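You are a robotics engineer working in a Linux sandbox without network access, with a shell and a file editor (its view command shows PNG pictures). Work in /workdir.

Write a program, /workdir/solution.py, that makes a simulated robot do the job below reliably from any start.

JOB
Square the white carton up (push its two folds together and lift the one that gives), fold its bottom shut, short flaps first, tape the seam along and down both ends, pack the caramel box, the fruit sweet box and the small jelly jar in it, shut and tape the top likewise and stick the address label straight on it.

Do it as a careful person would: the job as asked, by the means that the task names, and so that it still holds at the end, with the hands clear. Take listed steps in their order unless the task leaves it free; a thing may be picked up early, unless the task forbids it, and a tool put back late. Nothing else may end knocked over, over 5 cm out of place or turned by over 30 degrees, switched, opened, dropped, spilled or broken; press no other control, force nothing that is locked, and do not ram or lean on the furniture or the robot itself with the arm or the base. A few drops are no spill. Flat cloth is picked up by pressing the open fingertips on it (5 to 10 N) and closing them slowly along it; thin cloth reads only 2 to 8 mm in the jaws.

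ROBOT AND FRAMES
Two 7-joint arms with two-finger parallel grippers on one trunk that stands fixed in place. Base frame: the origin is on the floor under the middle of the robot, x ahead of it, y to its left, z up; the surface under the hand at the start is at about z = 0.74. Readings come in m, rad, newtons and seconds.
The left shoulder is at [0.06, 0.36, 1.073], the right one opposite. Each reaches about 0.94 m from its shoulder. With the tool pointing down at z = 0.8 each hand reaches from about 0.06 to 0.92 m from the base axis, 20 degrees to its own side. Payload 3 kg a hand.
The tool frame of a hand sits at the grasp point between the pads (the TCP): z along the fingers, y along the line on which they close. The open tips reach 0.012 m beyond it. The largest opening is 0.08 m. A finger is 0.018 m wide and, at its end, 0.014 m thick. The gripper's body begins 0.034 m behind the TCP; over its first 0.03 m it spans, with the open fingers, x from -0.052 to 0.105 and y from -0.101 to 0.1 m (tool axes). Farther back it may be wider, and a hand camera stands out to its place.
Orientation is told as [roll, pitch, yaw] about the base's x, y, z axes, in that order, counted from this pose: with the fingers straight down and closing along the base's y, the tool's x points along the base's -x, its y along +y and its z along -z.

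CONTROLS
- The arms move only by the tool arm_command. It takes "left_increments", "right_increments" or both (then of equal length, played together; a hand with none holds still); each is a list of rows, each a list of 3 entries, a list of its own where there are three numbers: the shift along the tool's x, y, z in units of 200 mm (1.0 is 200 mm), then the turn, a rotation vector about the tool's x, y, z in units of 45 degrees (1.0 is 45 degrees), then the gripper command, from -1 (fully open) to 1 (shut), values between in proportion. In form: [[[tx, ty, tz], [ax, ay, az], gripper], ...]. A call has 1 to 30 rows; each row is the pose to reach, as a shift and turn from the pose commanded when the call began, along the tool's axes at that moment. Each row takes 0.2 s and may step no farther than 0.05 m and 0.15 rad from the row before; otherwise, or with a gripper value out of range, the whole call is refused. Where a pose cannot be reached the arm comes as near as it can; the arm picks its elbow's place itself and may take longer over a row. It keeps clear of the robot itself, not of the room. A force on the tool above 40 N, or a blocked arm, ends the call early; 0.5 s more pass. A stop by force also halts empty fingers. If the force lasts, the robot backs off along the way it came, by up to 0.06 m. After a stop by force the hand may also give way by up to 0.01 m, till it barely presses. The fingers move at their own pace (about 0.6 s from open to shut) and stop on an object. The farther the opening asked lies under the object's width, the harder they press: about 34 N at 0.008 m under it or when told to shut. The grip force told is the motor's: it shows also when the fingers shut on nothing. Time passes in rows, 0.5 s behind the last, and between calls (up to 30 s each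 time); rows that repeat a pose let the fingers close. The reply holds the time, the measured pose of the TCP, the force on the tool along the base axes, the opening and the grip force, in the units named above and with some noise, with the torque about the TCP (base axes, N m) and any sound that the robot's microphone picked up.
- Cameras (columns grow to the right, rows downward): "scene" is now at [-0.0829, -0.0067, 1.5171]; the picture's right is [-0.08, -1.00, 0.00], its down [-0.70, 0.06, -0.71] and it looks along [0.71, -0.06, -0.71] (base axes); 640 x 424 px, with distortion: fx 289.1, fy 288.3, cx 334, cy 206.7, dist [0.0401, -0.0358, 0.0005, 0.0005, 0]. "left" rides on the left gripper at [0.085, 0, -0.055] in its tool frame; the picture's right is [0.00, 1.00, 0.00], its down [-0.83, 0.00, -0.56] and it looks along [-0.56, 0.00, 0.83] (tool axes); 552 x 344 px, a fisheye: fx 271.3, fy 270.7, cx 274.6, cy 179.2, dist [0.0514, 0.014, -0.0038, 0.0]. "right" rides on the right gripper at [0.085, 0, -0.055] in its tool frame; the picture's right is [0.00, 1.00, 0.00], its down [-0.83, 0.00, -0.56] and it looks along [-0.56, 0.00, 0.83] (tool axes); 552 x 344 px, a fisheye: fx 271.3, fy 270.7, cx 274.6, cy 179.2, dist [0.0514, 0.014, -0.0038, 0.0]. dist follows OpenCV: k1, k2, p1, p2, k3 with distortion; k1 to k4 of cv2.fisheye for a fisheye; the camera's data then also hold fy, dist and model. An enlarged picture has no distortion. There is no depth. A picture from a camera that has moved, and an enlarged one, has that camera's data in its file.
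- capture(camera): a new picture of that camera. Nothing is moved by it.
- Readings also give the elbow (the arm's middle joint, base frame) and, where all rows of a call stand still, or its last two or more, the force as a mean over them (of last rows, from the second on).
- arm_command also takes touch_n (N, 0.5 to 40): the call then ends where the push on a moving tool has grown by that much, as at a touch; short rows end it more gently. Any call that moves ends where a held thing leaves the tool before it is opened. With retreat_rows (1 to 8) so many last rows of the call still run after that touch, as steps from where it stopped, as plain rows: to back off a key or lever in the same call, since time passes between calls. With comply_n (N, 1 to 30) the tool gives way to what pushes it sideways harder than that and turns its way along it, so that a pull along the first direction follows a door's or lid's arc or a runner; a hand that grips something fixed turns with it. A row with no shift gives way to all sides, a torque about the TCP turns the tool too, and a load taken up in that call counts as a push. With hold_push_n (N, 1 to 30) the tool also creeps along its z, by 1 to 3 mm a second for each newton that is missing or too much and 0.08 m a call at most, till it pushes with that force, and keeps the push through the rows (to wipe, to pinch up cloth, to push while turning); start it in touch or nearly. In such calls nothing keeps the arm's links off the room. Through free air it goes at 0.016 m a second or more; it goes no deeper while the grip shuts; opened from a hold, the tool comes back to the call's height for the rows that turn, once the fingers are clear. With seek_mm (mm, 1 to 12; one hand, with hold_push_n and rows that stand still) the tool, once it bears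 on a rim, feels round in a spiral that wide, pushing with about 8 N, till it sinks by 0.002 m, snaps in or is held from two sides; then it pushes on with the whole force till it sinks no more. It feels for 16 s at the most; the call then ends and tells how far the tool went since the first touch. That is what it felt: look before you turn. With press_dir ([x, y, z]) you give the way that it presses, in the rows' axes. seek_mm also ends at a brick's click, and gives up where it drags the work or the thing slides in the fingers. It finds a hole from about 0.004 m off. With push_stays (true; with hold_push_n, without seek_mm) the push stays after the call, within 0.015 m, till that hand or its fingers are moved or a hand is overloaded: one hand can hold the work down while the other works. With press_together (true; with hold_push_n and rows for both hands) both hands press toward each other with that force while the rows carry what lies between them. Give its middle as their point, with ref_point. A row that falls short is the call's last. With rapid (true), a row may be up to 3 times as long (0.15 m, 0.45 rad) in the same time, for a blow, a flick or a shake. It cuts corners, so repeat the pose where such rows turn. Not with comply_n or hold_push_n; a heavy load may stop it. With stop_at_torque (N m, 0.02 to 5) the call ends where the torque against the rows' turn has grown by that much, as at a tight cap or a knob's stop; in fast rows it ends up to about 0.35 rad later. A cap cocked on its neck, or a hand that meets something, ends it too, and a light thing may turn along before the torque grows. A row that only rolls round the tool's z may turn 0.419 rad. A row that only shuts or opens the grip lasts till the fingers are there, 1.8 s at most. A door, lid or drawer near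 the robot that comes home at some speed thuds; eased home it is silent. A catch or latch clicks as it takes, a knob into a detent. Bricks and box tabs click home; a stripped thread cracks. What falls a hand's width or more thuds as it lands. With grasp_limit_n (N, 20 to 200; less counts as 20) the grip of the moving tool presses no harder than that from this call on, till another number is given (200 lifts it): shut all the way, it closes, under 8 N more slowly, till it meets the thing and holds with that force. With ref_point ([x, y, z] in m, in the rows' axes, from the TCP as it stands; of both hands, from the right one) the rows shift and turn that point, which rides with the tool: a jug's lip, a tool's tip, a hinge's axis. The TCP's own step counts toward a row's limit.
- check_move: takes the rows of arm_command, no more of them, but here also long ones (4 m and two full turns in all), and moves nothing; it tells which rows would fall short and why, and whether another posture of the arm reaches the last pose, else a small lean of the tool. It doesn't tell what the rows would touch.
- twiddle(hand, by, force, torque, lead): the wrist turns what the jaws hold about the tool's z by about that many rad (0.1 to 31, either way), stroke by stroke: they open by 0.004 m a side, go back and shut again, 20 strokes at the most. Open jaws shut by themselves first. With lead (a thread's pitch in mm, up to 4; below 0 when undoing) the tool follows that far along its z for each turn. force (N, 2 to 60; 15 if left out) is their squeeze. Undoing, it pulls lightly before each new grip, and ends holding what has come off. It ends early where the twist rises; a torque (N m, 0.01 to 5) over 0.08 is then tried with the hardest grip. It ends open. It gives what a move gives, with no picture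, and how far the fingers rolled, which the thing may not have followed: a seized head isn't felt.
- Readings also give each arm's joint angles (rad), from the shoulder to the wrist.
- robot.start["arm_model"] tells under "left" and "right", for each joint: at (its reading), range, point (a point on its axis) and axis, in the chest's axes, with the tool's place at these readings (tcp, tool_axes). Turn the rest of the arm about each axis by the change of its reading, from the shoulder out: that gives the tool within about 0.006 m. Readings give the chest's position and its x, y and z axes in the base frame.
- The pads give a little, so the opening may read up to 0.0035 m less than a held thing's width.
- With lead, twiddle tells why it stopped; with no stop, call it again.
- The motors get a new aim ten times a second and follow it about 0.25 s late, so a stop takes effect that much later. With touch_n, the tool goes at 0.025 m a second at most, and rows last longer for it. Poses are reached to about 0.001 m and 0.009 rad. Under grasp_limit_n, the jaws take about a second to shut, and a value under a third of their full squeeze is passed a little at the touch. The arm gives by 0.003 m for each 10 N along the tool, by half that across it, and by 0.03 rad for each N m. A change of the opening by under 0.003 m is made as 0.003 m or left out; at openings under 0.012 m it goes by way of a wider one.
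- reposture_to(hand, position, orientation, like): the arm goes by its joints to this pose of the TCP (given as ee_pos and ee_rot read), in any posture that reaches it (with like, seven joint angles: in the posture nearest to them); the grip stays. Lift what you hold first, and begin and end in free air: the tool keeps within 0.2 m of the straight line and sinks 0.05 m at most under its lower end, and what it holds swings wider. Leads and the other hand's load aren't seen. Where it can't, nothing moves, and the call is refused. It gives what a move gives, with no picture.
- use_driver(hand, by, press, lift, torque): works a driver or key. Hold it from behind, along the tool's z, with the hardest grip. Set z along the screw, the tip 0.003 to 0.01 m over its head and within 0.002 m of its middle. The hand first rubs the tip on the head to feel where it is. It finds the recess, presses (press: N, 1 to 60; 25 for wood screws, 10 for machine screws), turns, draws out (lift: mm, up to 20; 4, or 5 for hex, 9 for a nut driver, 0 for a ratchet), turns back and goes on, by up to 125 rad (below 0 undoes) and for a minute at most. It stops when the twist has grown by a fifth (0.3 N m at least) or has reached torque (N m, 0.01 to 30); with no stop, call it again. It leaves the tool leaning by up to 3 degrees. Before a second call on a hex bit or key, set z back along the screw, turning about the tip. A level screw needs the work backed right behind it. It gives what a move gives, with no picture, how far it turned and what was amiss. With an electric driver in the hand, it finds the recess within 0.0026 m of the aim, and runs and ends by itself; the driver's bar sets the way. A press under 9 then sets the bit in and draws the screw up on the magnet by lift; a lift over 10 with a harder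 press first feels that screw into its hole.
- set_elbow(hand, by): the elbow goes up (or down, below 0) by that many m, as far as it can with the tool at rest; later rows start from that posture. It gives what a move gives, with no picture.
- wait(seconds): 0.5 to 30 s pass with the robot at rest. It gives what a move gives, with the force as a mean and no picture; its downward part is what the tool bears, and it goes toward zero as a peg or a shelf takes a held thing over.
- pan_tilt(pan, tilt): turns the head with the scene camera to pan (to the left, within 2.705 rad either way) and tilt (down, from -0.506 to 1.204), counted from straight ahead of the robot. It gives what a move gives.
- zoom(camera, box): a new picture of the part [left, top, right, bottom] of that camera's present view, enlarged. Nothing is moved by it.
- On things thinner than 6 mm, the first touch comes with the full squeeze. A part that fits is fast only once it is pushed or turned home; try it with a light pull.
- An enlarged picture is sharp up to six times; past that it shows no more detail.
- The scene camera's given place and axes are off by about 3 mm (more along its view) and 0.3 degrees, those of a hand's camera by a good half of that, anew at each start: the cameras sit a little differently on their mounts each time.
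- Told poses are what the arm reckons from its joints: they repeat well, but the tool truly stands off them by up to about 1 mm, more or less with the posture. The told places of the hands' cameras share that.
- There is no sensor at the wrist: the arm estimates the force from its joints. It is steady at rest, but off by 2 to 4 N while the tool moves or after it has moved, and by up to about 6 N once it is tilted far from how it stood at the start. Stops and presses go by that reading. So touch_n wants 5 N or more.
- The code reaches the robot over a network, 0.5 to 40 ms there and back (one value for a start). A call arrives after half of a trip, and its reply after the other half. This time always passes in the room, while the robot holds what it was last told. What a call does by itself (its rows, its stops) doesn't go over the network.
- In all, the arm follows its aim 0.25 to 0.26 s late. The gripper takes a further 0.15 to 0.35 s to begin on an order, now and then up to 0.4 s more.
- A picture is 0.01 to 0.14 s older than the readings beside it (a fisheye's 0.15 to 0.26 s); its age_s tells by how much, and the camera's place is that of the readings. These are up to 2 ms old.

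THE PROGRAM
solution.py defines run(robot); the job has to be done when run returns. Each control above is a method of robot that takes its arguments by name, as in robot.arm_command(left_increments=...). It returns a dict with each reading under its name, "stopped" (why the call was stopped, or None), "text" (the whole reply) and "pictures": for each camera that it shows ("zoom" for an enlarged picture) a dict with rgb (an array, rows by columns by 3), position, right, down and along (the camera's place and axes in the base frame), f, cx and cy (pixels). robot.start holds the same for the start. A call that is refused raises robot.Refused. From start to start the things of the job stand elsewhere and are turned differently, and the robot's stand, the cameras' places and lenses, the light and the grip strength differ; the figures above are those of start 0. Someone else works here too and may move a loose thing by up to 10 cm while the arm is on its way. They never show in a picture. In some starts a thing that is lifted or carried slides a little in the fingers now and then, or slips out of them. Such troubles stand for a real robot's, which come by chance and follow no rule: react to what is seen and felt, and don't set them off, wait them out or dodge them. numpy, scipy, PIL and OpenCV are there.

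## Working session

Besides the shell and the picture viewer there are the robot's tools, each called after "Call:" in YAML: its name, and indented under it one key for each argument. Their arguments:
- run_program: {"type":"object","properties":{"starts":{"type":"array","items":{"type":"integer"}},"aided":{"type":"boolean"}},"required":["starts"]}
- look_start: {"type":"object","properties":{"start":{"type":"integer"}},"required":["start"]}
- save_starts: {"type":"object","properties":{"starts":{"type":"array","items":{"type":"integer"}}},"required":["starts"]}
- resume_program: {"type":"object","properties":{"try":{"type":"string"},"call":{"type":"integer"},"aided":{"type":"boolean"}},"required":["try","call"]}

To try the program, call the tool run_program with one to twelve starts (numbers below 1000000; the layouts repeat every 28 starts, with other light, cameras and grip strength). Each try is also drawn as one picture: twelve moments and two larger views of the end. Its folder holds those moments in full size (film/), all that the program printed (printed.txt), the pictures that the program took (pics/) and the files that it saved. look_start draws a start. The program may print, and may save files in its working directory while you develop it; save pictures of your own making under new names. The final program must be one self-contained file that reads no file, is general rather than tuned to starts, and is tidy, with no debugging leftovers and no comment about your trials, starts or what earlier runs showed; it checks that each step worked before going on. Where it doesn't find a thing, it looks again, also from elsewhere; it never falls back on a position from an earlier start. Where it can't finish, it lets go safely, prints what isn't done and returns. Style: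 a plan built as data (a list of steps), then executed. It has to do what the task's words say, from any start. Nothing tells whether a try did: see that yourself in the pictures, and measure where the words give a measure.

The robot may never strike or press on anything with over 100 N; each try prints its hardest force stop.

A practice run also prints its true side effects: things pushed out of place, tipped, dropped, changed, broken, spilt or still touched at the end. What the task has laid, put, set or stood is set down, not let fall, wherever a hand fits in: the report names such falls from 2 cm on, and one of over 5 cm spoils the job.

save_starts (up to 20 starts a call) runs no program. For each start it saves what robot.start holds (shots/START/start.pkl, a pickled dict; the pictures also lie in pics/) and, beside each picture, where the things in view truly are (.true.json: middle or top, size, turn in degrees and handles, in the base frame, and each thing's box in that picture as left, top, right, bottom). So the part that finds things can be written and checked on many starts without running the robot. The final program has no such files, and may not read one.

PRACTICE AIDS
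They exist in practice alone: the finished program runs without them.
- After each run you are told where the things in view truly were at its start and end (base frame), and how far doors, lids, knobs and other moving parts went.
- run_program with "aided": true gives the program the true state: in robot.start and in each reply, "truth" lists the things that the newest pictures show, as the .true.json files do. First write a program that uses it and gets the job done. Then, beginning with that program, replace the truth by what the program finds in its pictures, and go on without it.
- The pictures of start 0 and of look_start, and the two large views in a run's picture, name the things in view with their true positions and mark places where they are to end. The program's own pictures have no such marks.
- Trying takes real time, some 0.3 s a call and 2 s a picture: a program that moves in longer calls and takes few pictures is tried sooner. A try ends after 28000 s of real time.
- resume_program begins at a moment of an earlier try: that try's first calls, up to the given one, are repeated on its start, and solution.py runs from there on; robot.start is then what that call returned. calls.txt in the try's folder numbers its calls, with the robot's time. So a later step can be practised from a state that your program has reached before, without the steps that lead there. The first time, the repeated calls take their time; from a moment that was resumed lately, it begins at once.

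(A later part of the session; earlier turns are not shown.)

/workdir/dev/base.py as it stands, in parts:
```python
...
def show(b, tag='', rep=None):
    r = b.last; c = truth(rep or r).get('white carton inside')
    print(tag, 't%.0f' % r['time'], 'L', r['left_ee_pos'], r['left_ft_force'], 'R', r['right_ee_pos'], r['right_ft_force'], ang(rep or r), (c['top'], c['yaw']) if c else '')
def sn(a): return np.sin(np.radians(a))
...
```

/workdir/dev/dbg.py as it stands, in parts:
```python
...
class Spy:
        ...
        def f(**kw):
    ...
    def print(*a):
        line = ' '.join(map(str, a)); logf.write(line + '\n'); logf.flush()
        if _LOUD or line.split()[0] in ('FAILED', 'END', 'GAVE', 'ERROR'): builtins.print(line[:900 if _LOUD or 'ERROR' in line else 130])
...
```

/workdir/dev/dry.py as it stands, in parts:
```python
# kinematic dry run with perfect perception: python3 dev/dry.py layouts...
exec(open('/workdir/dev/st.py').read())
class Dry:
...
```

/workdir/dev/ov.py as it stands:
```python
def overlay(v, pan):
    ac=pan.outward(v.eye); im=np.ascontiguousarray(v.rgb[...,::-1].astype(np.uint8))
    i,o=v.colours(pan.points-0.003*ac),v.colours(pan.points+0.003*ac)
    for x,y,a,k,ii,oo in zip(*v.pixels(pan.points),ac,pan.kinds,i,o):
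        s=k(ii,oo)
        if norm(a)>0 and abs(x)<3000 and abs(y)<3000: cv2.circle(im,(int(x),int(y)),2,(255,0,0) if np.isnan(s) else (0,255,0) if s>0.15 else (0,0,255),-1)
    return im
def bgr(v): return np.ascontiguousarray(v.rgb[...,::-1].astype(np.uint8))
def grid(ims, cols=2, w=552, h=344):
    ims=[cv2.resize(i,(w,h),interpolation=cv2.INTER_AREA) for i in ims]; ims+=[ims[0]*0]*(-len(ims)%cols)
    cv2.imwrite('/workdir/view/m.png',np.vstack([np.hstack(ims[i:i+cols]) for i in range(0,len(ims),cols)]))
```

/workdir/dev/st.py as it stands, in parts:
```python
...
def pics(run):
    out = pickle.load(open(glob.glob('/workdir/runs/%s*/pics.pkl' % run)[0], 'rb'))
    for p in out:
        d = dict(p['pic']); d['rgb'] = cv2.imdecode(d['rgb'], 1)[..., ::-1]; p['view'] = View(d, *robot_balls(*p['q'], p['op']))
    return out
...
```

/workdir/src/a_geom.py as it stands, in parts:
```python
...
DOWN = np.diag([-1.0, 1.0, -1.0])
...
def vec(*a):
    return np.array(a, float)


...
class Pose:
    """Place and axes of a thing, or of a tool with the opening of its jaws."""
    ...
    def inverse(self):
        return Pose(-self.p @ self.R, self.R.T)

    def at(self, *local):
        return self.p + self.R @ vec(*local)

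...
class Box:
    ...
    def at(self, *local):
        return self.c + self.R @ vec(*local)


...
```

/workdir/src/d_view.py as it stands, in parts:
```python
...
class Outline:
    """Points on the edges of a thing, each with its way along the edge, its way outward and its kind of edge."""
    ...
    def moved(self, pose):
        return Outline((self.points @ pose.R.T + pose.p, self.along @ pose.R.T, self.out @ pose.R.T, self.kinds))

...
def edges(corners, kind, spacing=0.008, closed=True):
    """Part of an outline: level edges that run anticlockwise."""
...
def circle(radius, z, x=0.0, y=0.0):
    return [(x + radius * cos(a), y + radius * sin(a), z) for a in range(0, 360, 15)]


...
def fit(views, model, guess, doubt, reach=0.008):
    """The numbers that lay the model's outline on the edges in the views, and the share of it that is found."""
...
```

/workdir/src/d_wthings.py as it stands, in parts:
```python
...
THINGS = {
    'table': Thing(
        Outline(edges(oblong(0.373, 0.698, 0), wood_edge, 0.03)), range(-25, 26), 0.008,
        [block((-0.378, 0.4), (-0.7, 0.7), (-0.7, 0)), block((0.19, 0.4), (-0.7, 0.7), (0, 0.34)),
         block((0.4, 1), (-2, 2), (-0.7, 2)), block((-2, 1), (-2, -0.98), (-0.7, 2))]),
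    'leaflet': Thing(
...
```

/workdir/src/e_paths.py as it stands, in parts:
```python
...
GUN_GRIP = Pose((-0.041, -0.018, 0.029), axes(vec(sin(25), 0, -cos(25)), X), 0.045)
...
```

```bash
cd /workdir && cat src/d_view.py src/b_arm.py; cat dev/mk.sh; ls dev; cat dev/dbg.py
```

```text
# ---------------------------------------------------------------- pictures

class View:
    """A picture with its camera and the balls that cover the robot's own parts."""

    def __init__(self, picture, middles, radii):
        self.data = picture
        self.eye = np.array(picture['position'])
        self.R = np.array([picture['right'], picture['down'], picture['along']])
        self.rgb = np.asarray(picture['rgb'], np.float32)
        outside = norm(middles - self.eye) > radii + 0.01
        self.middles, self.radii = middles[outside] - self.eye, radii[outside]

    def pixels(self, points):
        local = (points - self.eye) @ self.R.T
        x, y = np.moveaxis(local[..., :2] / np.maximum(local[..., 2:], 1e-3), -1, 0)
        r2 = x * x + y * y + 1e-12
        k = self.data.get('dist')
        if self.data.get('model') == 'fisheye':
            t = np.arctan(np.sqrt(r2))
            x, y = np.array([x, y]) * t * np.polyval([*k[::-1], 1], t * t) / np.sqrt(r2)
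        elif k is not None:
            scale = np.polyval([k[4], k[1], k[0], 1], np.minimum(r2, 2.2))
            x, y = (x * scale + 2 * k[2] * x * y + k[3] * (r2 + 2 * x * x),
                    y * scale + 2 * k[3] * x * y + k[2] * (r2 + 2 * y * y))
        return self.data['cx'] + self.data['f'] * x, self.data['cy'] + self.data.get('fy', self.data['f']) * y

    def hidden(self, points):
        rays = (points - self.eye).astype(np.float32)
        far = norm(rays)
        hit = np.zeros(far.shape, bool)
        for middle, radius in zip(self.middles.astype(np.float32), self.radii):
            depth = rays @ middle / far
            hit |= (depth > np.sqrt(middle @ middle - radius ** 2)) & (depth < far)
        return hit

    def colours(self, points):
        """The colour in which each point shows; not a number outside the picture or behind the robot."""
        x, y = self.pixels(points)
        rgb = np.stack([ndimage.map_coordinates(self.rgb[..., i], [y, x], order=1, cval=np.nan) for i in range(3)], -1)
        rgb[self.hidden(points)] = np.nan
        return rgb


def plane(box, size):
    """A grid of points over the top of a box."""
    a, b = (np.arange(-h, h + size / 2, size) for h in box.half[:2])
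    return box.at(0, 0, box.half[2]) + a[:, None, None] * box.R[:, 0] + b[:, None] * box.R[:, 1]


def ramp(value, low, high):
    return np.clip((value - low) / (high - low), 0, 1)


def tint(rgb, a, b):
    """How much stronger one channel is than another."""
    return np.log((rgb[..., a] + 6) / (rgb[..., b] + 6))


# How well the colours inside and outside of an edge suit each kind of edge, from 0 to 1.

def any_edge(inside, outside):
    return ramp(norm(np.log((inside + 10) / (outside + 10))), 0.08, 0.45)


def white_edge(inside, outside):
    return ramp(np.log((inside[..., 2] + 10) / (outside[..., 2] + 10)), 0.05, 0.35) * ramp(tint(inside, 0, 2), 0.5, 0.3)


def yellow_rim(inside, outside):
    yellow = ramp(tint(outside, 1, 2) - tint(outside, 0, 1), 0.05, 0.3) * ramp(tint(outside, 0, 1) - tint(inside, 0, 1), 0, 0.06)
    return white_edge(inside, outside) * yellow


def green_rim(inside, outside):
    return white_edge(inside, outside) * ramp(tint(outside, 1, 0) - tint(inside, 1, 0), -0.02, 0.08)


def dark_rim(inside, outside):
    return ramp(np.log((inside[..., 0] + 10) / (outside[..., 0] + 10)), 0.2, 0.7) * ramp(tint(outside, 0, 2), 0.25, 0.05)


def red_edge(inside, outside):
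    return ramp(tint(inside, 0, 1) - tint(outside, 0, 1), 0.05, 0.3) * ramp(tint(inside, 0, 1), 0.55, 0.8)


def gold_edge(inside, outside):
    gold = ramp(tint(inside, 1, 2) - tint(inside, 0, 1), 0.0, 0.2) * ramp(tint(inside, 0, 1), 0.5, 0.38)
    return any_edge(inside, outside) * np.maximum(gold, ramp(inside[..., 0], 205, 230))


def wood_edge(inside, outside):
    return any_edge(inside, outside) * ramp(tint(inside, 0, 2), 0.1, 0.25)


class Outline:
    """Points on the edges of a thing, each with its way along the edge, its way outward and its kind of edge."""

    def __init__(self, *parts):
        self.points, self.along, self.out, self.kinds = (np.concatenate(column) for column in zip(*parts))

    def moved(self, pose):
        return Outline((self.points @ pose.R.T + pose.p, self.along @ pose.R.T, self.out @ pose.R.T, self.kinds))

    def outward(self, eye):
        """For each point, the way across the edge and out of the thing as it is seen from the eye."""
        across = unit(np.cross(self.along, self.points - eye))
        return across * np.sign((across * self.out).sum(1, keepdims=True))


class Panels:
    """The outline of white panels, each given by a corner and two sides."""

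    def __init__(self, panels):
        self.panels = np.array(panels)
        corner, a, b = self.panels.transpose(1, 0, 2)
        starts, sides = np.vstack([corner, corner + b, corner, corner + a]), np.vstack([a, a, b, b])
        self.points = (starts[:, None] + np.linspace(0.1, 0.9, 8)[:, None] * sides[:, None]).reshape(-1, 3)
        self.along = np.repeat(sides, 8, 0)
        self.kinds = [white_edge] * len(self.points)

    def covers(self, eye, points):
        corner, a, b = self.panels.transpose(1, 0, 2)
        depth, s, t = np.linalg.inv(np.stack([corner - eye, a, b], 2)).transpose(1, 0, 2) @ (points - eye).T
        return ((s > 0) & (s < depth) & (t > 0) & (t < depth)).any(0)[:, None]

    def outward(self, eye):
        """As for an outline, but nought where a panel lies on both sides of the edge."""
        across = unit(np.cross(self.along, self.points - eye))
        return across * (1.0 * self.covers(eye, self.points - 0.003 * across) - self.covers(eye, self.points + 0.003 * across))


def edges(corners, kind, spacing=0.008, closed=True):
    """Part of an outline: level edges that run anticlockwise."""
    corners = np.array(corners, float)
    points, along = [], []
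    for a, b in zip(corners, np.roll(corners, -1, 0)[:None if closed else -1]):
        count = max(1, round(norm(b - a) / spacing))
        points += [a + (b - a) * (i + 0.5) / count for i in range(count)]
        along += [unit(b - a)] * count
    return points, along, np.cross(along, Z), [kind] * len(points)


def oblong(a, b, z, x=0.0, y=0.0):
    return [(x + a, y - b, z), (x + a, y + b, z), (x - a, y + b, z), (x - a, y - b, z)]


def circle(radius, z, x=0.0, y=0.0):
    return [(x + radius * cos(a), y + radius * sin(a), z) for a in range(0, 360, 15)]


def spot(view, outline, area, yaws, cell=0.003, skip=()):
    """The best place (x, y, yaw) for an outline within an area, and how well it suits there."""
    margin = int(norm(outline.points[:, :2]).max() / cell) + 2
    level = TABLE + outline.points[:, 2].mean()
    grid = plane(Box((*area.c[:2], level), area.R, (*(area.half[:2] + margin * cell), 0)), cell)
    rgb = view.colours(grid)
    for box, level in product(skip, (0, 0.95)):
        height = box.c[2] + level * box.half[2]
        rgb[distance([box], view.eye + (grid - view.eye) * (height - view.eye[2]) / (grid[..., 2:] - view.eye[2])) < 0] = np.nan
    shifted = [cv2.warpAffine(rgb, np.float32([[1, 0, 1.2 * sin(a)], [0, 1, 1.2 * cos(a)]]), rgb.shape[1::-1])
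               for a in range(0, 360, 30)]
    suits = {kind: [cv2.blur(cv2.dilate(np.nan_to_num(kind(shifted[k], shifted[k - 6])), np.ones((2, 2))), (2, 2), anchor=(0, 0))
                    for k in range(12)] for kind in set(outline.kinds)}
    rows, columns = np.array(grid.shape[:2]) - 2 * margin
    best = (-1, None)
    for yaw in yaws:
        R = area.R.T @ turn(Z, yaw)
        total = np.zeros((rows, columns), np.float32)
        for point, out, kind in zip(outline.points @ R.T, outline.out @ R.T, outline.kinds):
            i, j = np.round(point[:2] / cell).astype(int) + margin
            total += suits[kind][round(heading(out) / 30)][i:i + rows, j:j + columns]
        i, j = np.unravel_index(total.argmax(), total.shape)
        if total[i, j] > best[0]:
            best = total[i, j], vec(*grid[i + margin, j + margin, :2], yaw)
    return best[1], best[0] / len(outline.points)


def hunt(view, model, guess):
    """The place (x, y, yaw) near the guess at which a model of panels suits best."""
    shifts = vec(*product(steps(-0.15, 0.15, 0.012), steps(-0.15, 0.15, 0.012), [0]))
    best = (-1, None)
    for yaw in guess[2] + steps(-48, 48, 6):
        panels = model(*guess[:2], yaw, *guess[3:])
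        across = 0.008 * panels.outward(view.eye)
        rim = norm(across) > 0
        inside, outside = (view.colours(shifts[:, None] + (panels.points + side * across)[rim]) for side in (-1, 1))
        scores = np.nan_to_num(white_edge(inside, outside), nan=0.3).mean(1)
        if scores.max() > best[0]:
            best = scores.max(), vec(*(guess[:2] + shifts[scores.argmax(), :2]), yaw)
    return best[1]


def fit(views, model, guess, doubt, reach=0.008):
    """The numbers that lay the model's outline on the edges in the views, and the share of it that is found."""
    values = guess = np.array(guess, float)
    for span in (reach, reach / 2, 0.003):
        outline, marks, seen = model(*values), [], 0
        for view in views:
            across = outline.outward(view.eye)
            pixel = np.median(norm(outline.points - view.eye)) / view.data['f']
            offsets = np.arange(-span - pixel, span + 1.01 * pixel, pixel / 4)
            rgb = view.colours(outline.points[:, None] + offsets[:, None] * across[:, None])
            inside, outside, offsets = rgb[:, :-8], rgb[:, 8:], offsets[4:-4]
            strength = norm(inside - outside)
            shown = np.isfinite(strength).all(1) & (norm(across) > 0)
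            suits = np.array([kind(i, o) for kind, i, o in zip(outline.kinds, inside, outside)])
            strength = np.nan_to_num(strength * (ndimage.maximum_filter1d(np.nan_to_num(suits), 7) > 0.15))
            pick = (strength * np.exp(-0.5 * (offsets / span) ** 2)).argmax(1)
            good = shown & (strength.max(1) > 8)
            marks.append((good, (outline.points + offsets[pick, None] * across)[good], across[good]))
            seen += shown.sum()

        def misses(values):
            points = model(*values).points
            return np.hstack([((points[good] - mark) * across).sum(1) / 0.0008 for good, mark, across in marks])

        values = least_squares(lambda v: np.hstack([misses(v), (v - guess) / doubt]), values, loss='cauchy', x_scale=doubt).x
    return values, (np.abs(misses(values)) < 2.5).sum() / max(seen, 0.4 * len(outline.points))


# ---------------------------------------------------------------- arm model
# The links are those of the right arm; the left arm is its mirror image.

LINKS = [(0, 0, 0), (0, 0, -1), (0, 0.316, 1), (0.0825, 0, 1), (-0.0825, 0.384, -1), (0, 0, 1), (0.088, 0, 1)]
Q_LOW = vec(-2.862, -1.728, -2.862, 0.47, -2.862, -0.576, -3.648)
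Q_HIGH = vec(2.862, 1.728, 2.862, 3.037, 2.862, 3.124, 2.077)
Q_SIGN = vec(1, 1, 1, -1, 1, -1, 1)
Q_ZERO = vec(0, 0, 0, 0, 0, np.pi, 0)
Q_EASY = vec(0.2, 0.3, 0.1, 1.9, 0.0, 1.1, -0.3)
SHOULDER = vec(0.06, -0.36, 1.0732)
FLIP = {'left': vec(1, -1, 1), 'right': vec(1, 1, 1)}

# Balls that cover the arm: link, middle in its frame, radius.
ARM_BALLS = [(0, 0, 0, -0.25, 0.1), (0, 0, 0, -0.13, 0.075), (0, 0, -0.06, 0, 0.085), (0, 0, 0.06, 0, 0.085),
             (2, 0, 0, -0.2, 0.065), (2, 0, 0, -0.1, 0.06), (2, 0.08, 0.06, 0, 0.06), (3, 0, 0, 0.06, 0.06),
             (3, 0, 0, 0, 0.06), (3, -0.08, 0.08, 0, 0.06), (4, 0, 0, -0.22, 0.06), (4, 0, 0.045, -0.17, 0.05),
             (4, 0, 0.08, -0.11, 0.035), (4, 0, 0.09, -0.06, 0.035), (4, 0, 0.07, 0, 0.056), (5, 0, 0, 0, 0.052),
             (5, 0.045, 0.02, 0, 0.055), (5, 0.088, 0.035, 0, 0.048), (5, 0.088, -0.01, 0, 0.05),
             (6, 0, 0, 0.075, 0.046), (6, 0.04, 0.04, 0.08, 0.03)]
HAND_BALLS = np.array(
    [(x, y, z, 0.016) for y in np.linspace(-0.086, 0.086, 7)
     for x, z in ((-0.008, -0.05), (0.008, -0.05), (-0.016, -0.085), (0.016, -0.085))]
    + [(0.085, 0, -0.057, 0.021), (0.055, 0, -0.08, 0.012), (-0.04, 0, -0.055, 0.015), (-0.04, 0, -0.075, 0.015)])
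FOOT = 4        # the first balls stand on the trunk
WRIST = 14      # the first ball of the wrist
FLANGE = 17     # the first ball that stays with the tool in any posture


def chain(Q):
    """Origins and axes of the seven links and the tool, for each row of joint angles."""
    n = len(Q)
    p, R = np.tile(SHOULDER, (n, 1)), np.tile(np.eye(3), (n, 1, 1))
    ps, Rs = [], []
    for (a, d, s), t in zip(LINKS, (Q_ZERO + Q_SIGN * Q).T):
        x, y, z = R[..., 0], R[..., 1], R[..., 2]
        if s:
            y, z = s * z, -s * y
        c, sn = np.cos(t)[:, None], np.sin(t)[:, None]
        p, R = p + a * x + d * z, np.stack([c * x + sn * y, c * y - sn * x, z], -1)
        ps.append(p)
        Rs.append(R)
    return np.stack(ps + [p + 0.207 * R[..., 2]], 1), np.stack(Rs + [R * vec(-1, -1, 1)], 1)


def tool_pose(hand, q):
    p, R = chain(q[None])
    f = FLIP[hand]
    return Pose(p[0, 7] * f, R[0, 7] * np.outer(f, f))


def jacobian(p, R):
    z = R[:, :7, :, 2] * Q_SIGN[:, None]
    return np.concatenate([np.cross(z, p[:, 7:] - p[:, :7]), 0.3 * z], 2)


def slack(Q):
    return np.minimum(Q - Q_LOW, Q_HIGH - Q).min(-1)


def solve(hand, pose, Q, rounds=6):
    """From each row of Q, the nearest joint angles that reach the pose, and by how much they miss."""
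    f = FLIP[hand]
    goal_p, goal_R = pose.p * f, pose.R * np.outer(f, f)
    for i in range(rounds + 1):
        p, R = chain(Q)
        twist = Rotation.from_matrix(goal_R @ R[:, 7].transpose(0, 2, 1)).as_rotvec()
        error = np.hstack([goal_p - p[:, 7], 0.3 * twist])
        if i == rounds or norm(error).max() < 2e-4:
            return Q, norm(error)
        Jt = jacobian(p, R)
        for _ in range(2):
            dq = (Jt @ np.linalg.solve(Jt.transpose(0, 2, 1) @ Jt + 1e-4 * np.eye(6), error[..., None]))[..., 0]
            stuck = ((Q <= Q_LOW) & (dq < 0)) | ((Q >= Q_HIGH) & (dq > 0))
            if not stuck.any():
                break
            Jt = Jt * ~stuck[..., None]
        Q = np.clip(Q + dq / np.maximum(1, np.abs(dq).max(1, keepdims=True) / 0.5), Q_LOW, Q_HIGH)


def follow(hand, poses, Q):
    """Joint angles along the poses from each row of Q, and the worst miss of each."""
    track, worst = [], np.zeros(len(Q))
    for pose in poses:
        Q, miss = solve(hand, pose, Q, 4)
        track.append(Q)
        worst = np.maximum(worst, miss)
    return np.stack(track, 1), worst


def stances(hand, pose, seeds):
    """Closely spaced joint angles that all put the tool at this pose."""
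    Q, miss = solve(hand, pose, seeds, 25)
    found = np.zeros((0, 7))
    for _ in range(12):
        known = len(found)
        for q in Q[miss < 5e-4]:
            if (norm(found - q) > 0.14).all():
                found = np.vstack([found, q])
        if len(found) == known:
            break
        idle = 0.18 * np.linalg.svd(jacobian(*chain(found[known:])))[0][..., 6]
        Q, miss = solve(hand, pose, np.clip(np.vstack([found[known:] + idle, found[known:] - idle]), Q_LOW, Q_HIGH))
    return found


def body(hand, Q, extra=()):
    """Middles and radii of the balls that cover arm and hand, and of more that ride on the tool."""
    p, R = chain(Q)
    on_tool = np.vstack([HAND_BALLS, *extra])
    balls = np.vstack([ARM_BALLS, np.insert(on_tool, 0, 7, axis=1)])
    link = balls[:, 0].astype(int)
    return (p[:, link] + np.einsum('nkij,kj->nki', R[:, link], balls[:, 1:4])) * FLIP[hand], balls[:, 4]


def finger_balls(opening):
    return [(0, s * (opening / 2 + y), z, r) for s in (-1, 1) for y, z, r in ((0.007, 0.002, 0.011), (0.013, -0.02, 0.014))]


#!/bin/bash
# mk.sh LAST [run-prefix step [extra file]] : dev build; resumes before that step of that run
cd /workdir; { cat src/[a-y]*.py dev/dbg.py; echo "_LAST = ${1:-99}"; echo "_LOUD = ${LOUD:-0}"; } > solution.py
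if [ -n "$2" ] && [ "$2" != - ]; then python3 - $2 $3 <<'P'
import sys,glob,pickle,base64,zlib
d=glob.glob('runs/%s*'%sys.argv[1])[0]; b=open('%s/state%s.pkl'%(d,sys.argv[2]),'rb').read(); st=pickle.loads(b)
open('solution.py','a').write('_STATE = %r\n'%base64.b64encode(zlib.compress(b)).decode())
print('resume',d[5:],st['n'],'t',st['t'],[l for l in open(d+'/calls.txt').read().split('\n') if l.startswith('%d '%st['n'])])
P
else echo "_STATE = None" >> solution.py; fi
[ -n "$4" ] && cat $4 >> solution.py; python3 -m py_compile solution.py
base.py
chk.py
dbg.py
dry.py
dry.sh
dry_stubs.py
e1.py
e_long.py
e_short.py
e_short2.py
ed.py
fake.py
g0.py
kin.py
l0.py
last.sh
lay.py
lay2.py
layouts.pkl
lg.sh
mk.sh
mont.py
off.py
offl.py
ov.py
src_old
st.py
summ.py
t_feas.py
t_hyp.py
t_hyp2.py
t_hyp3.py
t_lay.py
t_plan.py
t_see.py
top.py
v.sh
# ---- dev helpers
import time as _time, os as _os, pickle as _pk, base64 as _b64, traceback as _tb, zlib as _zl
np.set_printoptions(suppress=True, linewidth=250, precision=4)
_TRIES = 3
def truth(rep): return {t['name']: t for t in rep.get('truth', [])}
def ang(T):
    return ' '.join('%s=%.0f' % (''.join(w[0] for w in t['name'].split()[2:4]), t['now']) for t in sorted(T.values(), key=lambda t: t['name'].split()[::-1]) if 'now' in t and 'flap' in t['name'] and abs(t['now']) > 1.5 and abs(t['now'] - 90.3) > 0.6)
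def ctrue(T):
    th = 90.0
    for n, f in (('left wall', 0), ('right wall', 0), ('back wall', 1)):
        if 'white carton ' + n in T: th = T['white carton ' + n]['now']; th = 180 - th if f else th
    e = vec(cos(th), 0, sin(th)); nr = vec(sin(th), 0, -cos(th))
    mid = {'front': -e * 0.085 - Z * 0.00175, 'back': e * 0.085 + Z * 0.00175, 'right': X * 0.12 + nr * 0.00175, 'left': -X * 0.12 - nr * 0.00175}
    M, P = [], []
    for n, t in T.items():
        wd = n.split()
        if n == 'white carton': M.append(mid['front']); P.append(t['centre'])
        elif wd[-1] == 'wall':
            M.append(mid[wd[2]]); P.append(t['centre'])
            M.append({'right': X * 0.12 - e * 0.085, 'back': X * 0.12 + e * 0.085, 'left': -X * 0.12 + e * 0.085}[wd[2]]); P.append(t['pivot'])
        elif wd[-1] == 'flap':
            M.append(mid[wd[2]] + Y * (0.0495 if wd[2] in ('left', 'right') else 0.053) * (1 if wd[3] == 'top' else -1)); P.append(t['pivot'])
    if len(M) < 4: return None
    M, P = np.array(M), np.array(P)
    R = Rotation.align_vectors(P - P.mean(0), M - M.mean(0))[0].as_matrix()
    return P.mean(0) - R @ M.mean(0), R, th
_NAMES = {'tape gun': 'red tape gun', 'label': 'address label', 'jelly jar': 'small jelly jar'}
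def true_place(T, n):
    if n in ('flat carton', 'tube'):
        c = ctrue(T)
        return None if c is None else vec(*(c[0] - c[1] @ vec(cos(c[2]), 0, sin(c[2])) * 0.085)[:2], heading(c[1][:, 0]))
    if n == 'sight':
        c = ctrue(T); return None if c is None else vec(*c[0][:2], heading(c[1][:, 0]))
    t = T.get(_NAMES.get(n, n))
    return None if t is None or n == 'leaflet' else vec(*t['centre'][:2], t['yaw'] + (90 if n == 'label' else 0))
def perr(x, t, n=''):
    return '' if t is None else 'ERR %.0f,%.0f/%.1f' % (*(1000 * (x[:2] - t[:2])), 0 if 'jar' in n else wrap(x[2] - t[2], 180))
class Spy:
    def __init__(s, r, n=0): s.r = r; s.start = r.start; s.Refused = r.Refused; s.T = truth(r.start); s.now = dict(s.T); s.n = n; s.pics = []; s.last = r.start; s.tag = ''; s.inhand = {}; s.rest = {}; s.job = namedtuple('J', 'held')({})
    def watch(s):
        for n in ('caramel box', 'fruit sweet box', 'small jelly jar', 'red tape gun', 'address label', 'white carton', 'label feeder'):
            t = s.now.get(n)
            if t is None: continue
            hand = [h for h, (m, _) in s.job.held.items() if _NAMES.get(m, m) == n]
            if hand:
                R = Rotation.from_euler('xyz', s.last[hand[0] + '_ee_rot']).as_matrix() @ DOWN
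                loc = 1000 * (np.array(t['centre']) - s.last[hand[0] + '_ee_pos']) @ R
                if n in s.inhand and norm(loc - s.inhand[n]) > (6 if 'tape the' in s.tag else 3): print('  !SLIP #%d' % s.n, n, s.inhand[n].round(), loc.round(), t['yaw'], t.get('tilt')); s.inhand[n] = loc
                s.inhand.setdefault(n, loc); s.rest.pop(n, None)
            else:
                s.inhand.pop(n, None)
                busy = (n == 'white carton' and 'carton' in s.tag) or ('label' in n and 'label' in s.tag)
                if n in s.rest and norm(s.rest[n] - t['centre']) > 0.02 and not busy and abs(t['centre'][2] - s.rest[n][2] - 0.1) > 0.03: print('  !MOVED #%d' % s.n, n, s.rest[n], t['centre'], t['yaw'], t.get('tilt'))
                s.rest[n] = np.array(t['centre'])
    def closest(s):
        q = [np.array(s.last[h + '_joint angles']) for h in HANDS]
        (a, ra), (b, rb) = (body(h, x[None], finger_balls(s.last[h + '_grip_width'])) for h, x in zip(HANDS, q))
        d = norm(a[0][:, None] - b[0][None]) - ra[:, None] - rb
        return [(*map(int, np.unravel_index(k, d.shape)), round(1000 * d.flat[k])) for k in np.argsort(d, None)[:3]], q[0].round(3).tolist(), q[1].round(3).tolist()
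    def __getattr__(s, n):
        def f(**kw):
            try: rep = getattr(s.r, n)(**kw)
            except s.r.Refused as e: print('  REFUSED', n, str(e)[:200]); raise
            s.n += 1
            if truth(rep): s.now = truth(rep)
            if truth(rep) and 'left_ee_pos' in rep: s.last = rep
            if truth(rep): s.watch()
            s.T.update(s.now)
            if 'time' in rep and 'left_joint angles' in rep: s.last = rep
            if n in ('capture', 'zoom'):
                p = dict(list(rep['pictures'].values())[0]); p['rgb'] = cv2.imencode('.jpg', np.asarray(p['rgb'])[..., ::-1], [1, 97, 7, 0x111111])[1]
                s.pics.append(dict(pic=p, cam=kw['camera'], n=s.n, tag=s.tag, T=dict(s.T), q=[s.last[h + '_joint angles'] for h in HANDS], op=[s.last[h + '_grip_width'] for h in HANDS], rep={k: v for k, v in s.last.items() if 'ee_' in k}))
            if rep.get('stopped') and 'as much as was asked' not in rep['stopped']: print('  STOP #%d' % s.n, rep['stopped'][:160])
            if n == 'arm_command':
                note = ' '.join(l for l in rep['text'].split('\n') if l and not any(l.startswith(k) for k in ('time', 'left_', 'right_', 'chest', 'head pan')))
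                if any(k in note for k in ('short', 'reach', 'limit', 'clear', 'blocked', 'left the', 'slid', 'slip')) and not rep.get('stopped'): print('  NOTE #%d' % s.n, note[:170], s.closest())
                s.note = note
            if rep.get('sound'): print('  SOUND #%d' % s.n, rep['sound'])
            if n == 'reposture_to':
                d = np.abs(np.array(rep[kw['hand'] + '_joint angles']) - kw['like']).max()
                if d > 0.25: print('  reposture off by %.2f' % d)
            return rep
        return f
def _freeze(o):
    if isinstance(o, (Box, Pose, Carton)): return ('@', type(o).__name__, _freeze({k: v for k, v in o.__dict__.items() if k != 'at'}))
    if isinstance(o, Layout): return ('@L', list(o))
    if isinstance(o, dict): return {k: _freeze(v) for k, v in o.items()}
    if isinstance(o, (list, tuple)): return type(o)(_freeze(v) for v in o)
    return o
def _thaw(o):
    if isinstance(o, tuple) and len(o) == 2 and isinstance(o[0], str) and o[0] == '@L': return Layout(*o[1])
    if isinstance(o, tuple) and len(o) == 3 and isinstance(o[0], str) and o[0] == '@':
        x = object.__new__(globals()[o[1]]); x.__dict__.update(_thaw(o[2]))
        if o[1] == 'Carton': x = Carton(x.place, BOTTOM_UP if x.pose.p[2] > 0.9 else UPRIGHT, x.short, x.long)
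        return x
    if isinstance(o, dict): return {k: _thaw(v) for k, v in o.items()}
    if isinstance(o, (list, tuple)): return type(o)(_thaw(v) for v in o)
    return o
def _log(job, tag, *a):
    rig = job.rig; spy = rig.robot; T = spy.now
    if tag == 'find': print('  find %s %s %.2f %.2f' % (a[0], np.round(a[1], 3), a[2], a[3]), perr(a[1], true_place(spy.T, a[0]), a[0])); return
    if tag == 'bench': return
    c = ctrue(T); C = job.carton.pose.R if job.carton else np.eye(3)
    out = [' #%d' % spy.n, tag, *[np.round(x, 4) if isinstance(x, (float, np.ndarray)) else x for x in a]]
    if tag in ('sight', 'tube', 'confirm'): out = out[:2] + [a[0][:2].round(3), a[0][2:].round(1), '%.2f' % a[1], perr(a[0], true_place(T, tag.replace('confirm', 'sight')))]
    else: out += ['F', (rig.force('left') @ C).round(0), (rig.force('right') @ C).round(0)]
    if c is not None: out += [ang(T), 'th=%.1f c=%s yaw=%.1f tilt=%.1f' % (c[2], c[0].round(3), heading(c[1][:, 0]), np.degrees(np.arccos(min(1, np.abs(c[1][2]).max()))))]
    print(' '.join(' '.join(map(str, out)).split()))
Job.log = _log
Rig.force = lambda s, h: np.array(s.reading[h + '_ft_force'])
def _gunlog(job):
    rig = job.rig; g = rig.pose('right') @ GUN_GRIP.inverse(); T = rig.robot.now
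    out = 'rol %s w=%.1f' % ((1000 * (job.carton.pose.inverse().at(*g.at(*GUN_ROLLER)))).round(0), 1000 * rig.width('right'))
    out += ' M=%.2f' % (rig.reading['right_torque'] @ job.carton.w)
    if 'red tape gun' in T: out += ' off %s' % (1000 * (g.inverse().at(*T['red tape gun']['centre']) - Z * 0.029)).round(0)
    return out
Job.gunlog = _gunlog
def _labellog(job):
    t = job.rig.robot.now.get('address label')
    return '' if t is None else '%s yaw %.0f tilt %s' % ((1000 * job.rig.pose('right').inverse().at(*t['centre'])).round(0), wrap(t['yaw'] - heading(job.rig.pose('right').R[:, 0]), 180), t.get('tilt'))
Job.labellog = _labellog
Job.goodslog = lambda job: [(n[0], *(1000 * laid(*job.carton.place).inverse().at(*t['centre'])).round().astype(int).tolist(), t.get('tilt')) for n, t in job.rig.robot.now.items() if 'box' in n or 'jar' in n]
Job.stucklog = lambda job: [((1000 * job.carton.pose.inverse().at(*t['centre'])).round(), round(wrap(t['yaw'] - job.carton.place[2], 90), 1), t.get('tilt')) for n, t in job.rig.robot.now.items() if n == 'address label']
def _layoutlog(job):
    l = job.layout; lying = job.places['flat carton']
    return ' '.join(map(str, [(l.clear - lying).round(2) if l.aside else '', (l.flat - lying).round(2), l.bench.round(2), (l.berth - l.home)[:2].round(2), (l.parking - l.berth).round(2) if l.aside else '']))
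Job.layoutlog = _layoutlog
_play = Rig.play
def _play2(rig, paths, aimed=None, **o):
    if not (aimed and o): return _play(rig, paths, aimed, **o)
    P = paths['right']; job = rig.robot.job
    for i in range(0, len(P), 30):
        r = _play(rig, {'right': P[i:i + 30]}, aimed, **o); aimed = P[i:i + 30][-1]
        job.log('rolled', (1000 * job.carton.pose.inverse().at(*(aimed @ GUN_GRIP.inverse()).at(*GUN_ROLLER))).round()[::2], '%.1f' % (Rotation.from_matrix(rig.pose('right').R @ aimed.R.T).as_rotvec(degrees=True) @ job.carton.w), job.gunlog())
        if r: return r
    return False
Rig.play = _play2
def run(robot):
    global print
    import builtins
    logf = open('log.txt', 'w')
    def print(*a):
        line = ' '.join(map(str, a)); logf.write(line + '\n'); logf.flush()
        if _LOUD or line.split()[0] in ('FAILED', 'END', 'GAVE', 'ERROR'): builtins.print(line[:900 if _LOUD or 'ERROR' in line else 130])
    state = _thaw(_pk.loads(_zl.decompress(_b64.b64decode(_STATE)))) if _STATE else None
    spy = Spy(robot, state['n'] if state else 0); job = spy.job = Job(spy); i = 0
    if state:
        job.__dict__.update(state['job']); job.rig.__dict__.update(state['rig']); names = [p[0] for p in PLAN]; i = names.index(state['next']) if state['next'] in names else state['i']
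    t0 = _time.time(); failures = [0] * len(PLAN)
    if state and job.bench is None and job.carton: job.bench = job.layout.bench
    try:
        while i < min(len(PLAN), _LAST + 1):
            job.tries = max(failures[i:]); step = PLAN[i]; spy.tag = step.what
            print('== %d %s #%d t=%.0f real %.0f' % (i, step.what, spy.n, job.rig.reading['time'], _time.time() - t0))
            try: step.action(job, *step.arguments)
            except (Failed, robot.Refused) as e:
                print('FAILED %d #%d' % (i, spy.n), e, [f.name for f in _tb.extract_tb(e.__traceback__)][2:5])
                failures[i] += 1
                job.back_off()
                if failures[i] >= _TRIES: print('GAVE UP'); job.give_up(); break
                i -= step.back; continue
            i += 1
            st = dict(n=spy.n, t=spy.last['time'], i=i, next=PLAN[i][0] if i < len(PLAN) else None, job={k: v for k, v in job.__dict__.items() if k not in ('rig', 'failures')}, rig={k: job.rig.__dict__[k] for k in ('room', 'load', 'opening')})
            if not _os.path.exists('state%d.pkl' % i): _pk.dump(_freeze(st), open('state%d.pkl' % i, 'wb'))
        if 'extra' in globals(): extra(job)
        print('END #%d real %.0f' % (spy.n, _time.time() - t0))
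    except Exception: print('ERROR', _tb.format_exc()[-700:])
    _pk.dump(spy.pics, open('pics.pkl', 'wb'))
```

```bash
cd /workdir && cat dev/st.py dev/ed.py dev/lg.sh dev/dry.sh; ls runs | tail -20
```

```text
exec(open('/workdir/dev/fake.py').read())
exec(open('/workdir/dev/dbg.py').read())
Job.log = lambda *a: None
def state(run, step):
    st = _thaw(pickle.load(open(glob.glob('/workdir/runs/%s*/state%d.pkl' % (run, step))[0], 'rb')))
    job = Job(Fake()); job.__dict__.update(st['job']); job.rig.__dict__.update(st['rig']); return job
def pics(run):
    out = pickle.load(open(glob.glob('/workdir/runs/%s*/pics.pkl' % run)[0], 'rb'))
    for p in out:
        d = dict(p['pic']); d['rgb'] = cv2.imdecode(d['rgb'], 1)[..., ::-1]; p['view'] = View(d, *robot_balls(*p['q'], p['op']))
    return out
L = pickle.load(open('/workdir/dev/layouts.pkl', 'rb'))
def mkjob(s):
    job = Job(Fake())
    for n, p in L[s].items(): job.note({'gun': 'tape gun'}.get(n, n), p)
    job.gun_home = job.places['tape gun']; return job
exec(open('/workdir/dev/ov.py').read())
def _f(f): return '/workdir/' + (f if '/' in f else 'src/%s.py' % f)
def sub(f,*pairs):
    f=_f(f); s=open(f).read()
    for a,b in zip(pairs[::2],pairs[1::2]):
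        assert a in s,(f,a)
        s=s.replace(a,b)
    open(f,'w').write(s)
def cut(f,a,b,new):
    f=_f(f); s=open(f).read(); i=s.index(a); j=s.index(b,i+1) if b else len(s)
    open(f,'w').write(s[:i]+new+s[j:])
#!/bin/bash
# lg.sh RUN STEP [n-th] : the log of one step, shortened
awk -v s="$2" -v k="${3:-1}" '/^== /{on=($2==s && ++n==k)} on' /workdir/runs/$1/log.txt | sed -E 's/ (lb|rb)=[0-9]+//g; s/([^0-9])0\.([0-9])/\1.\2/g; s/\. / /g; s/\.\]/]/g; s/ tilt=\.[0-4]$//' | if [ -n "$S" ]; then sed -E "s/ th=.*//"; else cat; fi | cut -c1-${W:-150}
#!/bin/bash
cd /workdir; export OMP_NUM_THREADS=1; echo "$@" | tr ' ' '\n' | xargs -P2 -n1 python3 dev/dry.py 2>&1 | grep -v '^    ' | tail -40 | sort -un | cut -c1-260
063_start2
063_start23
063_start4
064_start10
064_start15
064_start19
064_start2
064_start23
064_start4
065_start10
065_start15
065_start23
066_start10
067_start10
068_start10
068_start15
068_start19
068_start2
068_start23
068_start4
```

```bash
cd /workdir && export OMP_NUM_THREADS=1 && cat > /tmp/t1.py <<'E'
exec(open('/workdir/dev/st.py').read())
import sys
for run in sorted(glob.glob('runs/068_*'))+sorted(glob.glob('runs/062_*')):
    for p in pics(run[5:]):
        if p['cam']=='right' and 0.015<p['op'][1]<0.03 and 'red tape gun' in p['T']:
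            R = Rotation.from_euler('xyz', p['rep']['right_ee_rot']).as_matrix() @ DOWN
            pose = Pose(p['rep']['right_ee_pos'], R) @ GUN_GRIP.inverse()
            true = 1000*(pose.inverse().at(*p['T']['red tape gun']['centre']) - Z*0.029)
            hub = Outline(edges(circle(0.038, 0.054, 0.037, 0.008), red_edge))
            out=[]
            for o in (hub, THINGS['tape gun'].outline):
                v, s = max((fit([p['view']], lambda x,z: o.moved(pose @ Pose((x,0,z), np.eye(3))), [x0,0], vec(.01,.005)) for x0 in (0,)), key=lambda f:f[1])
                out += [(1000*v).round(1), round(s,2)]
            print(run[5:], p['n'], p['tag'][:14], true.round(0), *out)
E
python3 /tmp/t1.py; grep -h -E "SLIP|REFUSED arm" runs/06[2-8]*/log.txt | cut -c1-130; grep -h " folded" runs/068*/log.txt | sed -E 's/ th=.*//' | head -30
```

```text
068_start10 188 tape the botto [-1. -1. -0.] [-0.9  2.4] 1.0 [-0.9  2.4] 0.67
068_start10 216 tape the botto [-2. -1.  1.] [-1.2  2.7] 1.0 [-1.2  2.7] 0.75
068_start10 226 tape the botto [-2. -1.  0.] [-1.3  2.7] 1.0 [-1.3  2.7] 0.71
068_start10 269 put the tape g [-1. -1. -0.] [-0.7  1.4] 1.0 [-0.7  1.3] 0.83
068_start10 489 tape the top [ 77. -18.   3.] [ 5.1 -0. ] 0.07 [-10.  -11.5] 0.12
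068_start10 512 tape the top [ 52.  -1. -11.] [ 2.  -0.1] 0.07 [0.8 0.3] 0.25
068_start10 531 tape the top [ 52.  -1. -10.] [ 0.9 -0.4] 0.13 [ 9.1 -2.9] 0.29
068_start10 555 tape the top [ 51.  -1. -11.] [-4.   0.2] 0.07 [-1.6 -1.3] 0.21
068_start10 565 tape the top [42. -0. 38.] [-12.7   0.4] 0.06 [-16.5  -1.8] 0.12
068_start10 589 tape the top [ 53.  -1. -26.] [ 6.4 -0.2] 0.07 [ 3.7 -0.8] 0.25
068_start10 592 tape the top [ 53.  -1. -27.] [ 0. -0.] 0.0 [ 2.6 -3.1] 0.25
068_start15 206 tape the botto [-1. -1. -0.] [-0.7  1.1] 1.0 [-0.7  1. ] 0.67
068_start15 229 tape the botto [-2. -1. -0.] [-1.   1.5] 1.0 [-1.   1.3] 0.71
068_start15 242 tape the botto [-2. -1. -1.] [-0.9  1. ] 0.93 [-0.9  1. ] 0.62
068_start15 264 tape the botto [-2. -1. -0.] [-1.1  0.6] 1.0 [-1.2  0.5] 0.71
068_start15 274 tape the botto [-2. -0. -1.] [-1.1  0.8] 0.93 [-1.1  0.7] 0.62
068_start15 295 tape the botto [-2. -0. -1.] [-0.8  0.8] 1.0 [-0.9  0.7] 0.75
068_start15 299 tape the botto [-3. -0. -1.] [-0.6  0.6] 1.0 [-0.7  0.5] 0.79
068_start19 101 set the tape g [ 0. -1.  0.] [-1.   2.5] 1.0 [-1.   2.4] 0.71
068_start19 235 tape the botto [ 1. -0.  0.] [-0.2  1.8] 1.0 [-0.2  1.7] 0.75
068_start19 270 put the tape g [ 1. -2. -1.] [-0.7  0.9] 1.0 [-0.7  0.8] 0.83
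068_start19 460 tape the top [ 1. -1. -0.] [0.  1.5] 1.0 [-0.   1.4] 0.75
068_start19 497 put the tape g [ 1. -1. -1.] [0.1 0.7] 1.0 [0.1 0.7] 0.88
068_start19 527 fetch the tape [ 1. -1.  1.] [-0.2  3.1] 1.0 [-0.3  3.1] 0.71
068_start2 110 set the tape g [ 1. -0.  0.] [-0.3  0.7] 1.0 [-0.3  0.6] 0.75
068_start2 268 tape the botto [ 0. -2. -1.] [-0.5 -0.8] 0.93 [-0.4 -0.7] 0.62
068_start2 305 put the tape g [ 0. -0. -1.] [-0.5  0. ] 0.93 [-0.5 -0. ] 0.71
068_start23 186 tape the botto [-0. -0. -2.] [ 1.3 -5.4] 1.0 [ 1.3 -5.4] 0.71
068_start23 225 tape the botto [ 3. -2. -2.] [ 3.7 -5.8] 1.0 [ 3.7 -5.8] 0.79
068_start23 236 tape the botto [ 3. -1. -1.] [ 4.  -4.4] 0.93 [ 3.9 -4.5] 0.71
068_start23 273 tape the botto [ 8. -0. -2.] [ 8.8 -4.3] 1.0 [ 8.8 -4.4] 0.71
068_start23 287 tape the botto [ 7. -1. -2.] [ 8.6 -4.5] 1.0 [ 8.6 -4.6] 0.71
068_start23 311 tape the botto [14. -1. -1.] [14.5 -3.6] 1.0 [15.2 -3.5] 0.71
068_start23 315 tape the botto [13. -0. -0.] [14.6 -2.4] 1.0 [14.5 -2.9] 0.79
068_start4 66 set the tape g [-2. -1. -1.] [ 0.5 -3.3] 1.0 [ 0.4 -3.4] 0.71
068_start4 202 tape the botto [-3. -0. -1.] [ 0.5 -1.7] 0.93 [ 0.6 -1.8] 0.62
068_start4 246 put the tape g [-0. -1.  1.] [2.2 1.2] 0.93 [2.2 1.1] 0.62
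068_start4 479 tape the top [-2. -1. -1.] [ 0.5 -3.3] 1.0 [ 0.5 -3.3] 0.71
068_start4 519 put the tape g [-1. -1. -0.] [ 2.1 -3.1] 1.0 [ 2.2 -3.3] 0.83
068_start4 547 fetch the tape [-2. -1. -2.] [ 1.  -4.5] 1.0 [ 1.1 -4.6] 0.79
062_start19 101 set the tape g [ 0. -1.  0.] [-0.4  2.2] 1.0 [-0.3  2.2] 0.79
062_start2 112 set the tape g [ 1. -1.  1.] [-0.1  0.2] 1.0 [-0.1  0.2] 0.75
062_start4 66 set the tape g [-2. -1. -1.] [ 0.3 -3.2] 1.0 [ 0.3 -3.3] 0.71
062_start4 197 tape the botto [-2. -1. -1.] [ 0.6 -2.8] 1.0 [ 0.7 -2.8] 0.67
062_start4 237 put the tape g [-1. -1. -1.] [ 1.8 -2.9] 1.0 [ 1.7 -3.1] 0.75
062_start4 415 tape the top [-3. -1. -1.] [-0.2 -3.5] 1.0 [-0.2 -3.5] 0.67
062_start4 455 put the tape g [-3. -1. -2.] [-0.2 -4.4] 0.93 [-0.1 -4.4] 0.71
062_start4 497 tape the top [-3. -1. -1.] [-0.3 -2.2] 0.87 [-0.3 -2.2] 0.58
062_start4 537 put the tape g [-2. -1. -1.] [ 0.2 -2.4] 0.93 [ 0.3 -2.5] 0.75
062_start4 579 tape the top [-3. -1. -2.] [ 0.6 -3.9] 1.0 [ 0.6 -3.8] 0.67
062_start4 617 put the tape g [-2. -0. -1.] [ 0.4 -2.5] 0.93 [ 0.3 -2.5] 0.71
062_start7 229 tape the botto [-3. -2. -0.] [-1.6  1.6] 1.0 [-1.7  1.6] 0.71
062_start7 270 put the tape g [-3. -1. -1.] [-0.7  2.5] 1.0 [-0.5  2.4] 0.75
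062_start7 446 tape the top [-3. -1. -1.] [-1.6  2.1] 1.0 [-1.6  2.1] 0.67
062_start7 489 put the tape g [-4. -1. -2.] [-1.7  0.7] 1.0 [-1.6  0.7] 0.71
  REFUSED arm_command row 1 steps farther than a row can; nothing moved
  REFUSED arm_command row 1 steps farther than a row can; nothing moved
  REFUSED arm_command row 1 steps farther than a row can; nothing moved
  !SLIP #35 caramel box [-8.  5. 39.] [ 4.  3. 35.] 136.0 5
  !SLIP #229 red tape gun [ 35. -18.  16.] [ 37. -14.  16.] -57.0 90
  !SLIP #233 red tape gun [ 37. -14.  16.] [ 36. -17.  18.] -64.0 80
  !SLIP #19 small jelly jar [ 149. -125.   32.] [ 239. -270.   36.] -97.0 0
  !SLIP #328 caramel box [-11.   0.  15.] [-10.  -0.  18.] 35.0 12
  !SLIP #358 fruit sweet box [-3.  0. 12.] [-3. -0. 16.] 39.0 13
  !SLIP #53 fruit sweet box [ 26.   0. 113.] [  29. -265.  308.] -163.0 0
  !SLIP #54 fruit sweet box [  29. -265.  308.] [-167. -465.  402.] -163.0 0
  !SLIP #55 fruit sweet box [-167. -465.  402.] [-453. -457.  394.] -163.0 0
  !SLIP #56 fruit sweet box [-453. -457.  394.] [-258. -494.  390.] -163.0 0
  !SLIP #57 fruit sweet box [-258. -494.  390.] [ -74. -417.  290.] -163.0 0
  !SLIP #58 fruit sweet box [ -74. -417.  290.] [  43. -277.  114.] -163.0 0
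  !SLIP #35 caramel box [-8.  4. 37.] [ 4.  3. 34.] 135.0 6
  !SLIP #36 caramel box [ 4.  3. 34.] [ 7.  4. 33.] 133.0 5
  !SLIP #47 fruit sweet box [ -6.  -8. 113.] [-87.  18. 295.] 167.0 0
  !SLIP #48 fruit sweet box [-87.  18. 295.] [-230.   48.  396.] 167.0 0
  !SLIP #35 caramel box [-7.  5. 40.] [ 4.  3. 36.] 135.0 5
  !SLIP #488 red tape gun [ 37. -17.  16.] [108.  -0.  47.] 120.0 89
  !SLIP #497 red tape gun [108.  -0.  47.] [ 93. -14.  42.] 120.0 90
  !SLIP #499 red tape gun [ 93. -14.  42.] [ 87. -17.  39.] 120.0 90
  !SLIP #509 red tape gun [ 87. -17.  39.] [ 80. -17.  49.] -180.0 32
  !SLIP #564 red tape gun [ 80. -17.  49.] [ 91. -18.   1.] 172.0 67
  !SLIP #573 red tape gun [ 91. -18.   1.] [ 90. -26.   0.] 178.0 66
  !SLIP #576 red tape gun [ 90. -26.   0.] [ 88. -33.  -1.] -176.0 66
  !SLIP #582 red tape gun [ 88. -33.  -1.] [ 94. -18.   5.] 157.0 71
  !SLIP #586 red tape gun [ 94. -18.   5.] [ 74. -17.  63.] 180.0 39
  !SLIP #593 red tape gun [ 74. -17.  63.] [ 84. -17.  50.] -6.0 2
  !SLIP #333 caramel box [-9. -1. 15.] [-9.  2. 13.] 34.0 15
  !SLIP #392 small jelly jar [ 7. -0. 24.] [ 7.  2. 26.] -168.0 5
  !SLIP #367 caramel box [-9.  0. 15.] [-14.  -0.   9.] -143.0 30
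  !SLIP #370 caramel box [-14.  -0.   9.] [-11.   2.  12.] -142.0 28
  !SLIP #395 fruit sweet box [-0.  1. 13.] [ 0. -3. 19.] 32.0 0
  !SLIP #418 small jelly jar [ 8.  1. 22.] [11.  2. 26.] 71.0 5
  !SLIP #215 red tape gun [ 37. -17.  19.] [ 40. -13.  17.] -59.0 91
  !SLIP #244 red tape gun [ 40. -13.  17.] [ 39. -19.  20.] 118.0 92
  !SLIP #249 red tape gun [ 39. -19.  20.] [ 38. -25.  19.] 124.0 90
  !SLIP #257 red tape gun [ 38. -25.  19.] [ 44. -17.  20.] 122.0 90
  !SLIP #296 red tape gun [ 44. -17.  20.] [ 42. -23.  22.] 119.0 91
  !SLIP #300 red tape gun [ 42. -23.  22.] [ 41. -30.  20.] 127.0 90
  !SLIP #302 red tape gun [ 41. -30.  20.] [ 50. -18.  22.] 124.0 89
  !SLIP #34 caramel box [-8.  5. 39.] [ 4.  3. 35.] 136.0 5
  !SLIP #238 red tape gun [ 35. -17.  16.] [ 38. -15.  17.] -55.0 89
  !SLIP #514 red tape gun [ 36. -17.  16.] [ 37. -14.  17.] -56.0 90
  !SLIP #515 red tape gun [ 37. -14.  17.] [ 37. -18.  17.] 37.0 104
  !SLIP #551 red tape gun [ 35. -17.  19.] [ 37. -17.  16.] 1.0 0
#125 folded F [ 4. 1. -0.] [-6. 1. -1.] lb=167 rb=166
#145 folded F [-1. 7. 5.] [-3. -6. 5.] bb=85 fb=86 lb=101 rb=100 bt=2
#403 folded F [ 2. -2. 3.] [-6. 0. -1.] lt=137 rt=164
#423 folded F [-1. 5. 0.] [-1. -6. 0.] bt=23 ft=20 lt=83 rt=98
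#444 folded F [ 3. -1. 3.] [-5. 2. -0.] bt=9 ft=6 lt=140 rt=168
#462 folded F [-4. 2. 7.] [-3. -5. 6.] bt=87 ft=86 lt=90 rt=102
#152 folded F [ 4. -0. -3.] [-4. 1. -2.] lb=167 rb=167
#171 folded F [-1. 4. 6.] [-1. -6. 8.] bb=85 fb=85 lb=101 rb=100 bt=2
#191 folded F [ 3. 1. -0.] [-3. -1. 1.] lb=166 rb=168
#211 folded F [-1. 7. 6.] [ 1. -7. 8.] bb=85 fb=87 lb=100 rb=102
#412 folded F [ 4. 2. -1.] [-4. -0. 0.] lt=167 rt=166
#431 folded F [-3. 5. 8.] [ 1. -7. 7.] bt=88 ft=86 lt=100 rt=100
#225 folded F [ 4. 2. -1.] [-3. 0. -3.] lb=168 rb=165
#243 folded F [-2. 7. 7.] [-2. -6. 6.] bb=86 fb=88 lb=101 rb=99
#436 folded F [2. 1. 4.] [ 1. -0. 4.] lt=108 rt=104
#458 folded F [1. 2. 3.] [-0. 0. 2.] lt=114 rt=105
#479 folded F [1. 2. 2.] [ 1. -1. 2.] lt=114 rt=106
#142 folded F [ 4. -3. -1.] [-4. -2. 2.] lb=168 rb=165
#162 folded F [0. 5. 8.] [ 0. -7. 11.] bb=85 fb=87 lb=102 rb=99
#159 folded F [4. 1. 0.] [-3. -2. 1.] lb=166 rb=167
#178 folded F [-3. 5. 9.] [ 1. -6. 9.] bb=85 fb=85 lb=100 rb=101 bt=2
#390 folded F [3. 2. 1.] [-4. -2. -0.] lt=138 rt=165
#410 folded F [-0. 5. 1.] [-2. -7. 5.] bt=25 ft=21 lt=84 rt=99
#435 folded F [2. 0. 4.] [-4. -0. 0.] bt=10 ft=8 lt=140 rt=168
#454 folded F [-2. 6. 8.] [ 1. -8. 7.] bt=86 ft=86 lt=90 rt=102
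```

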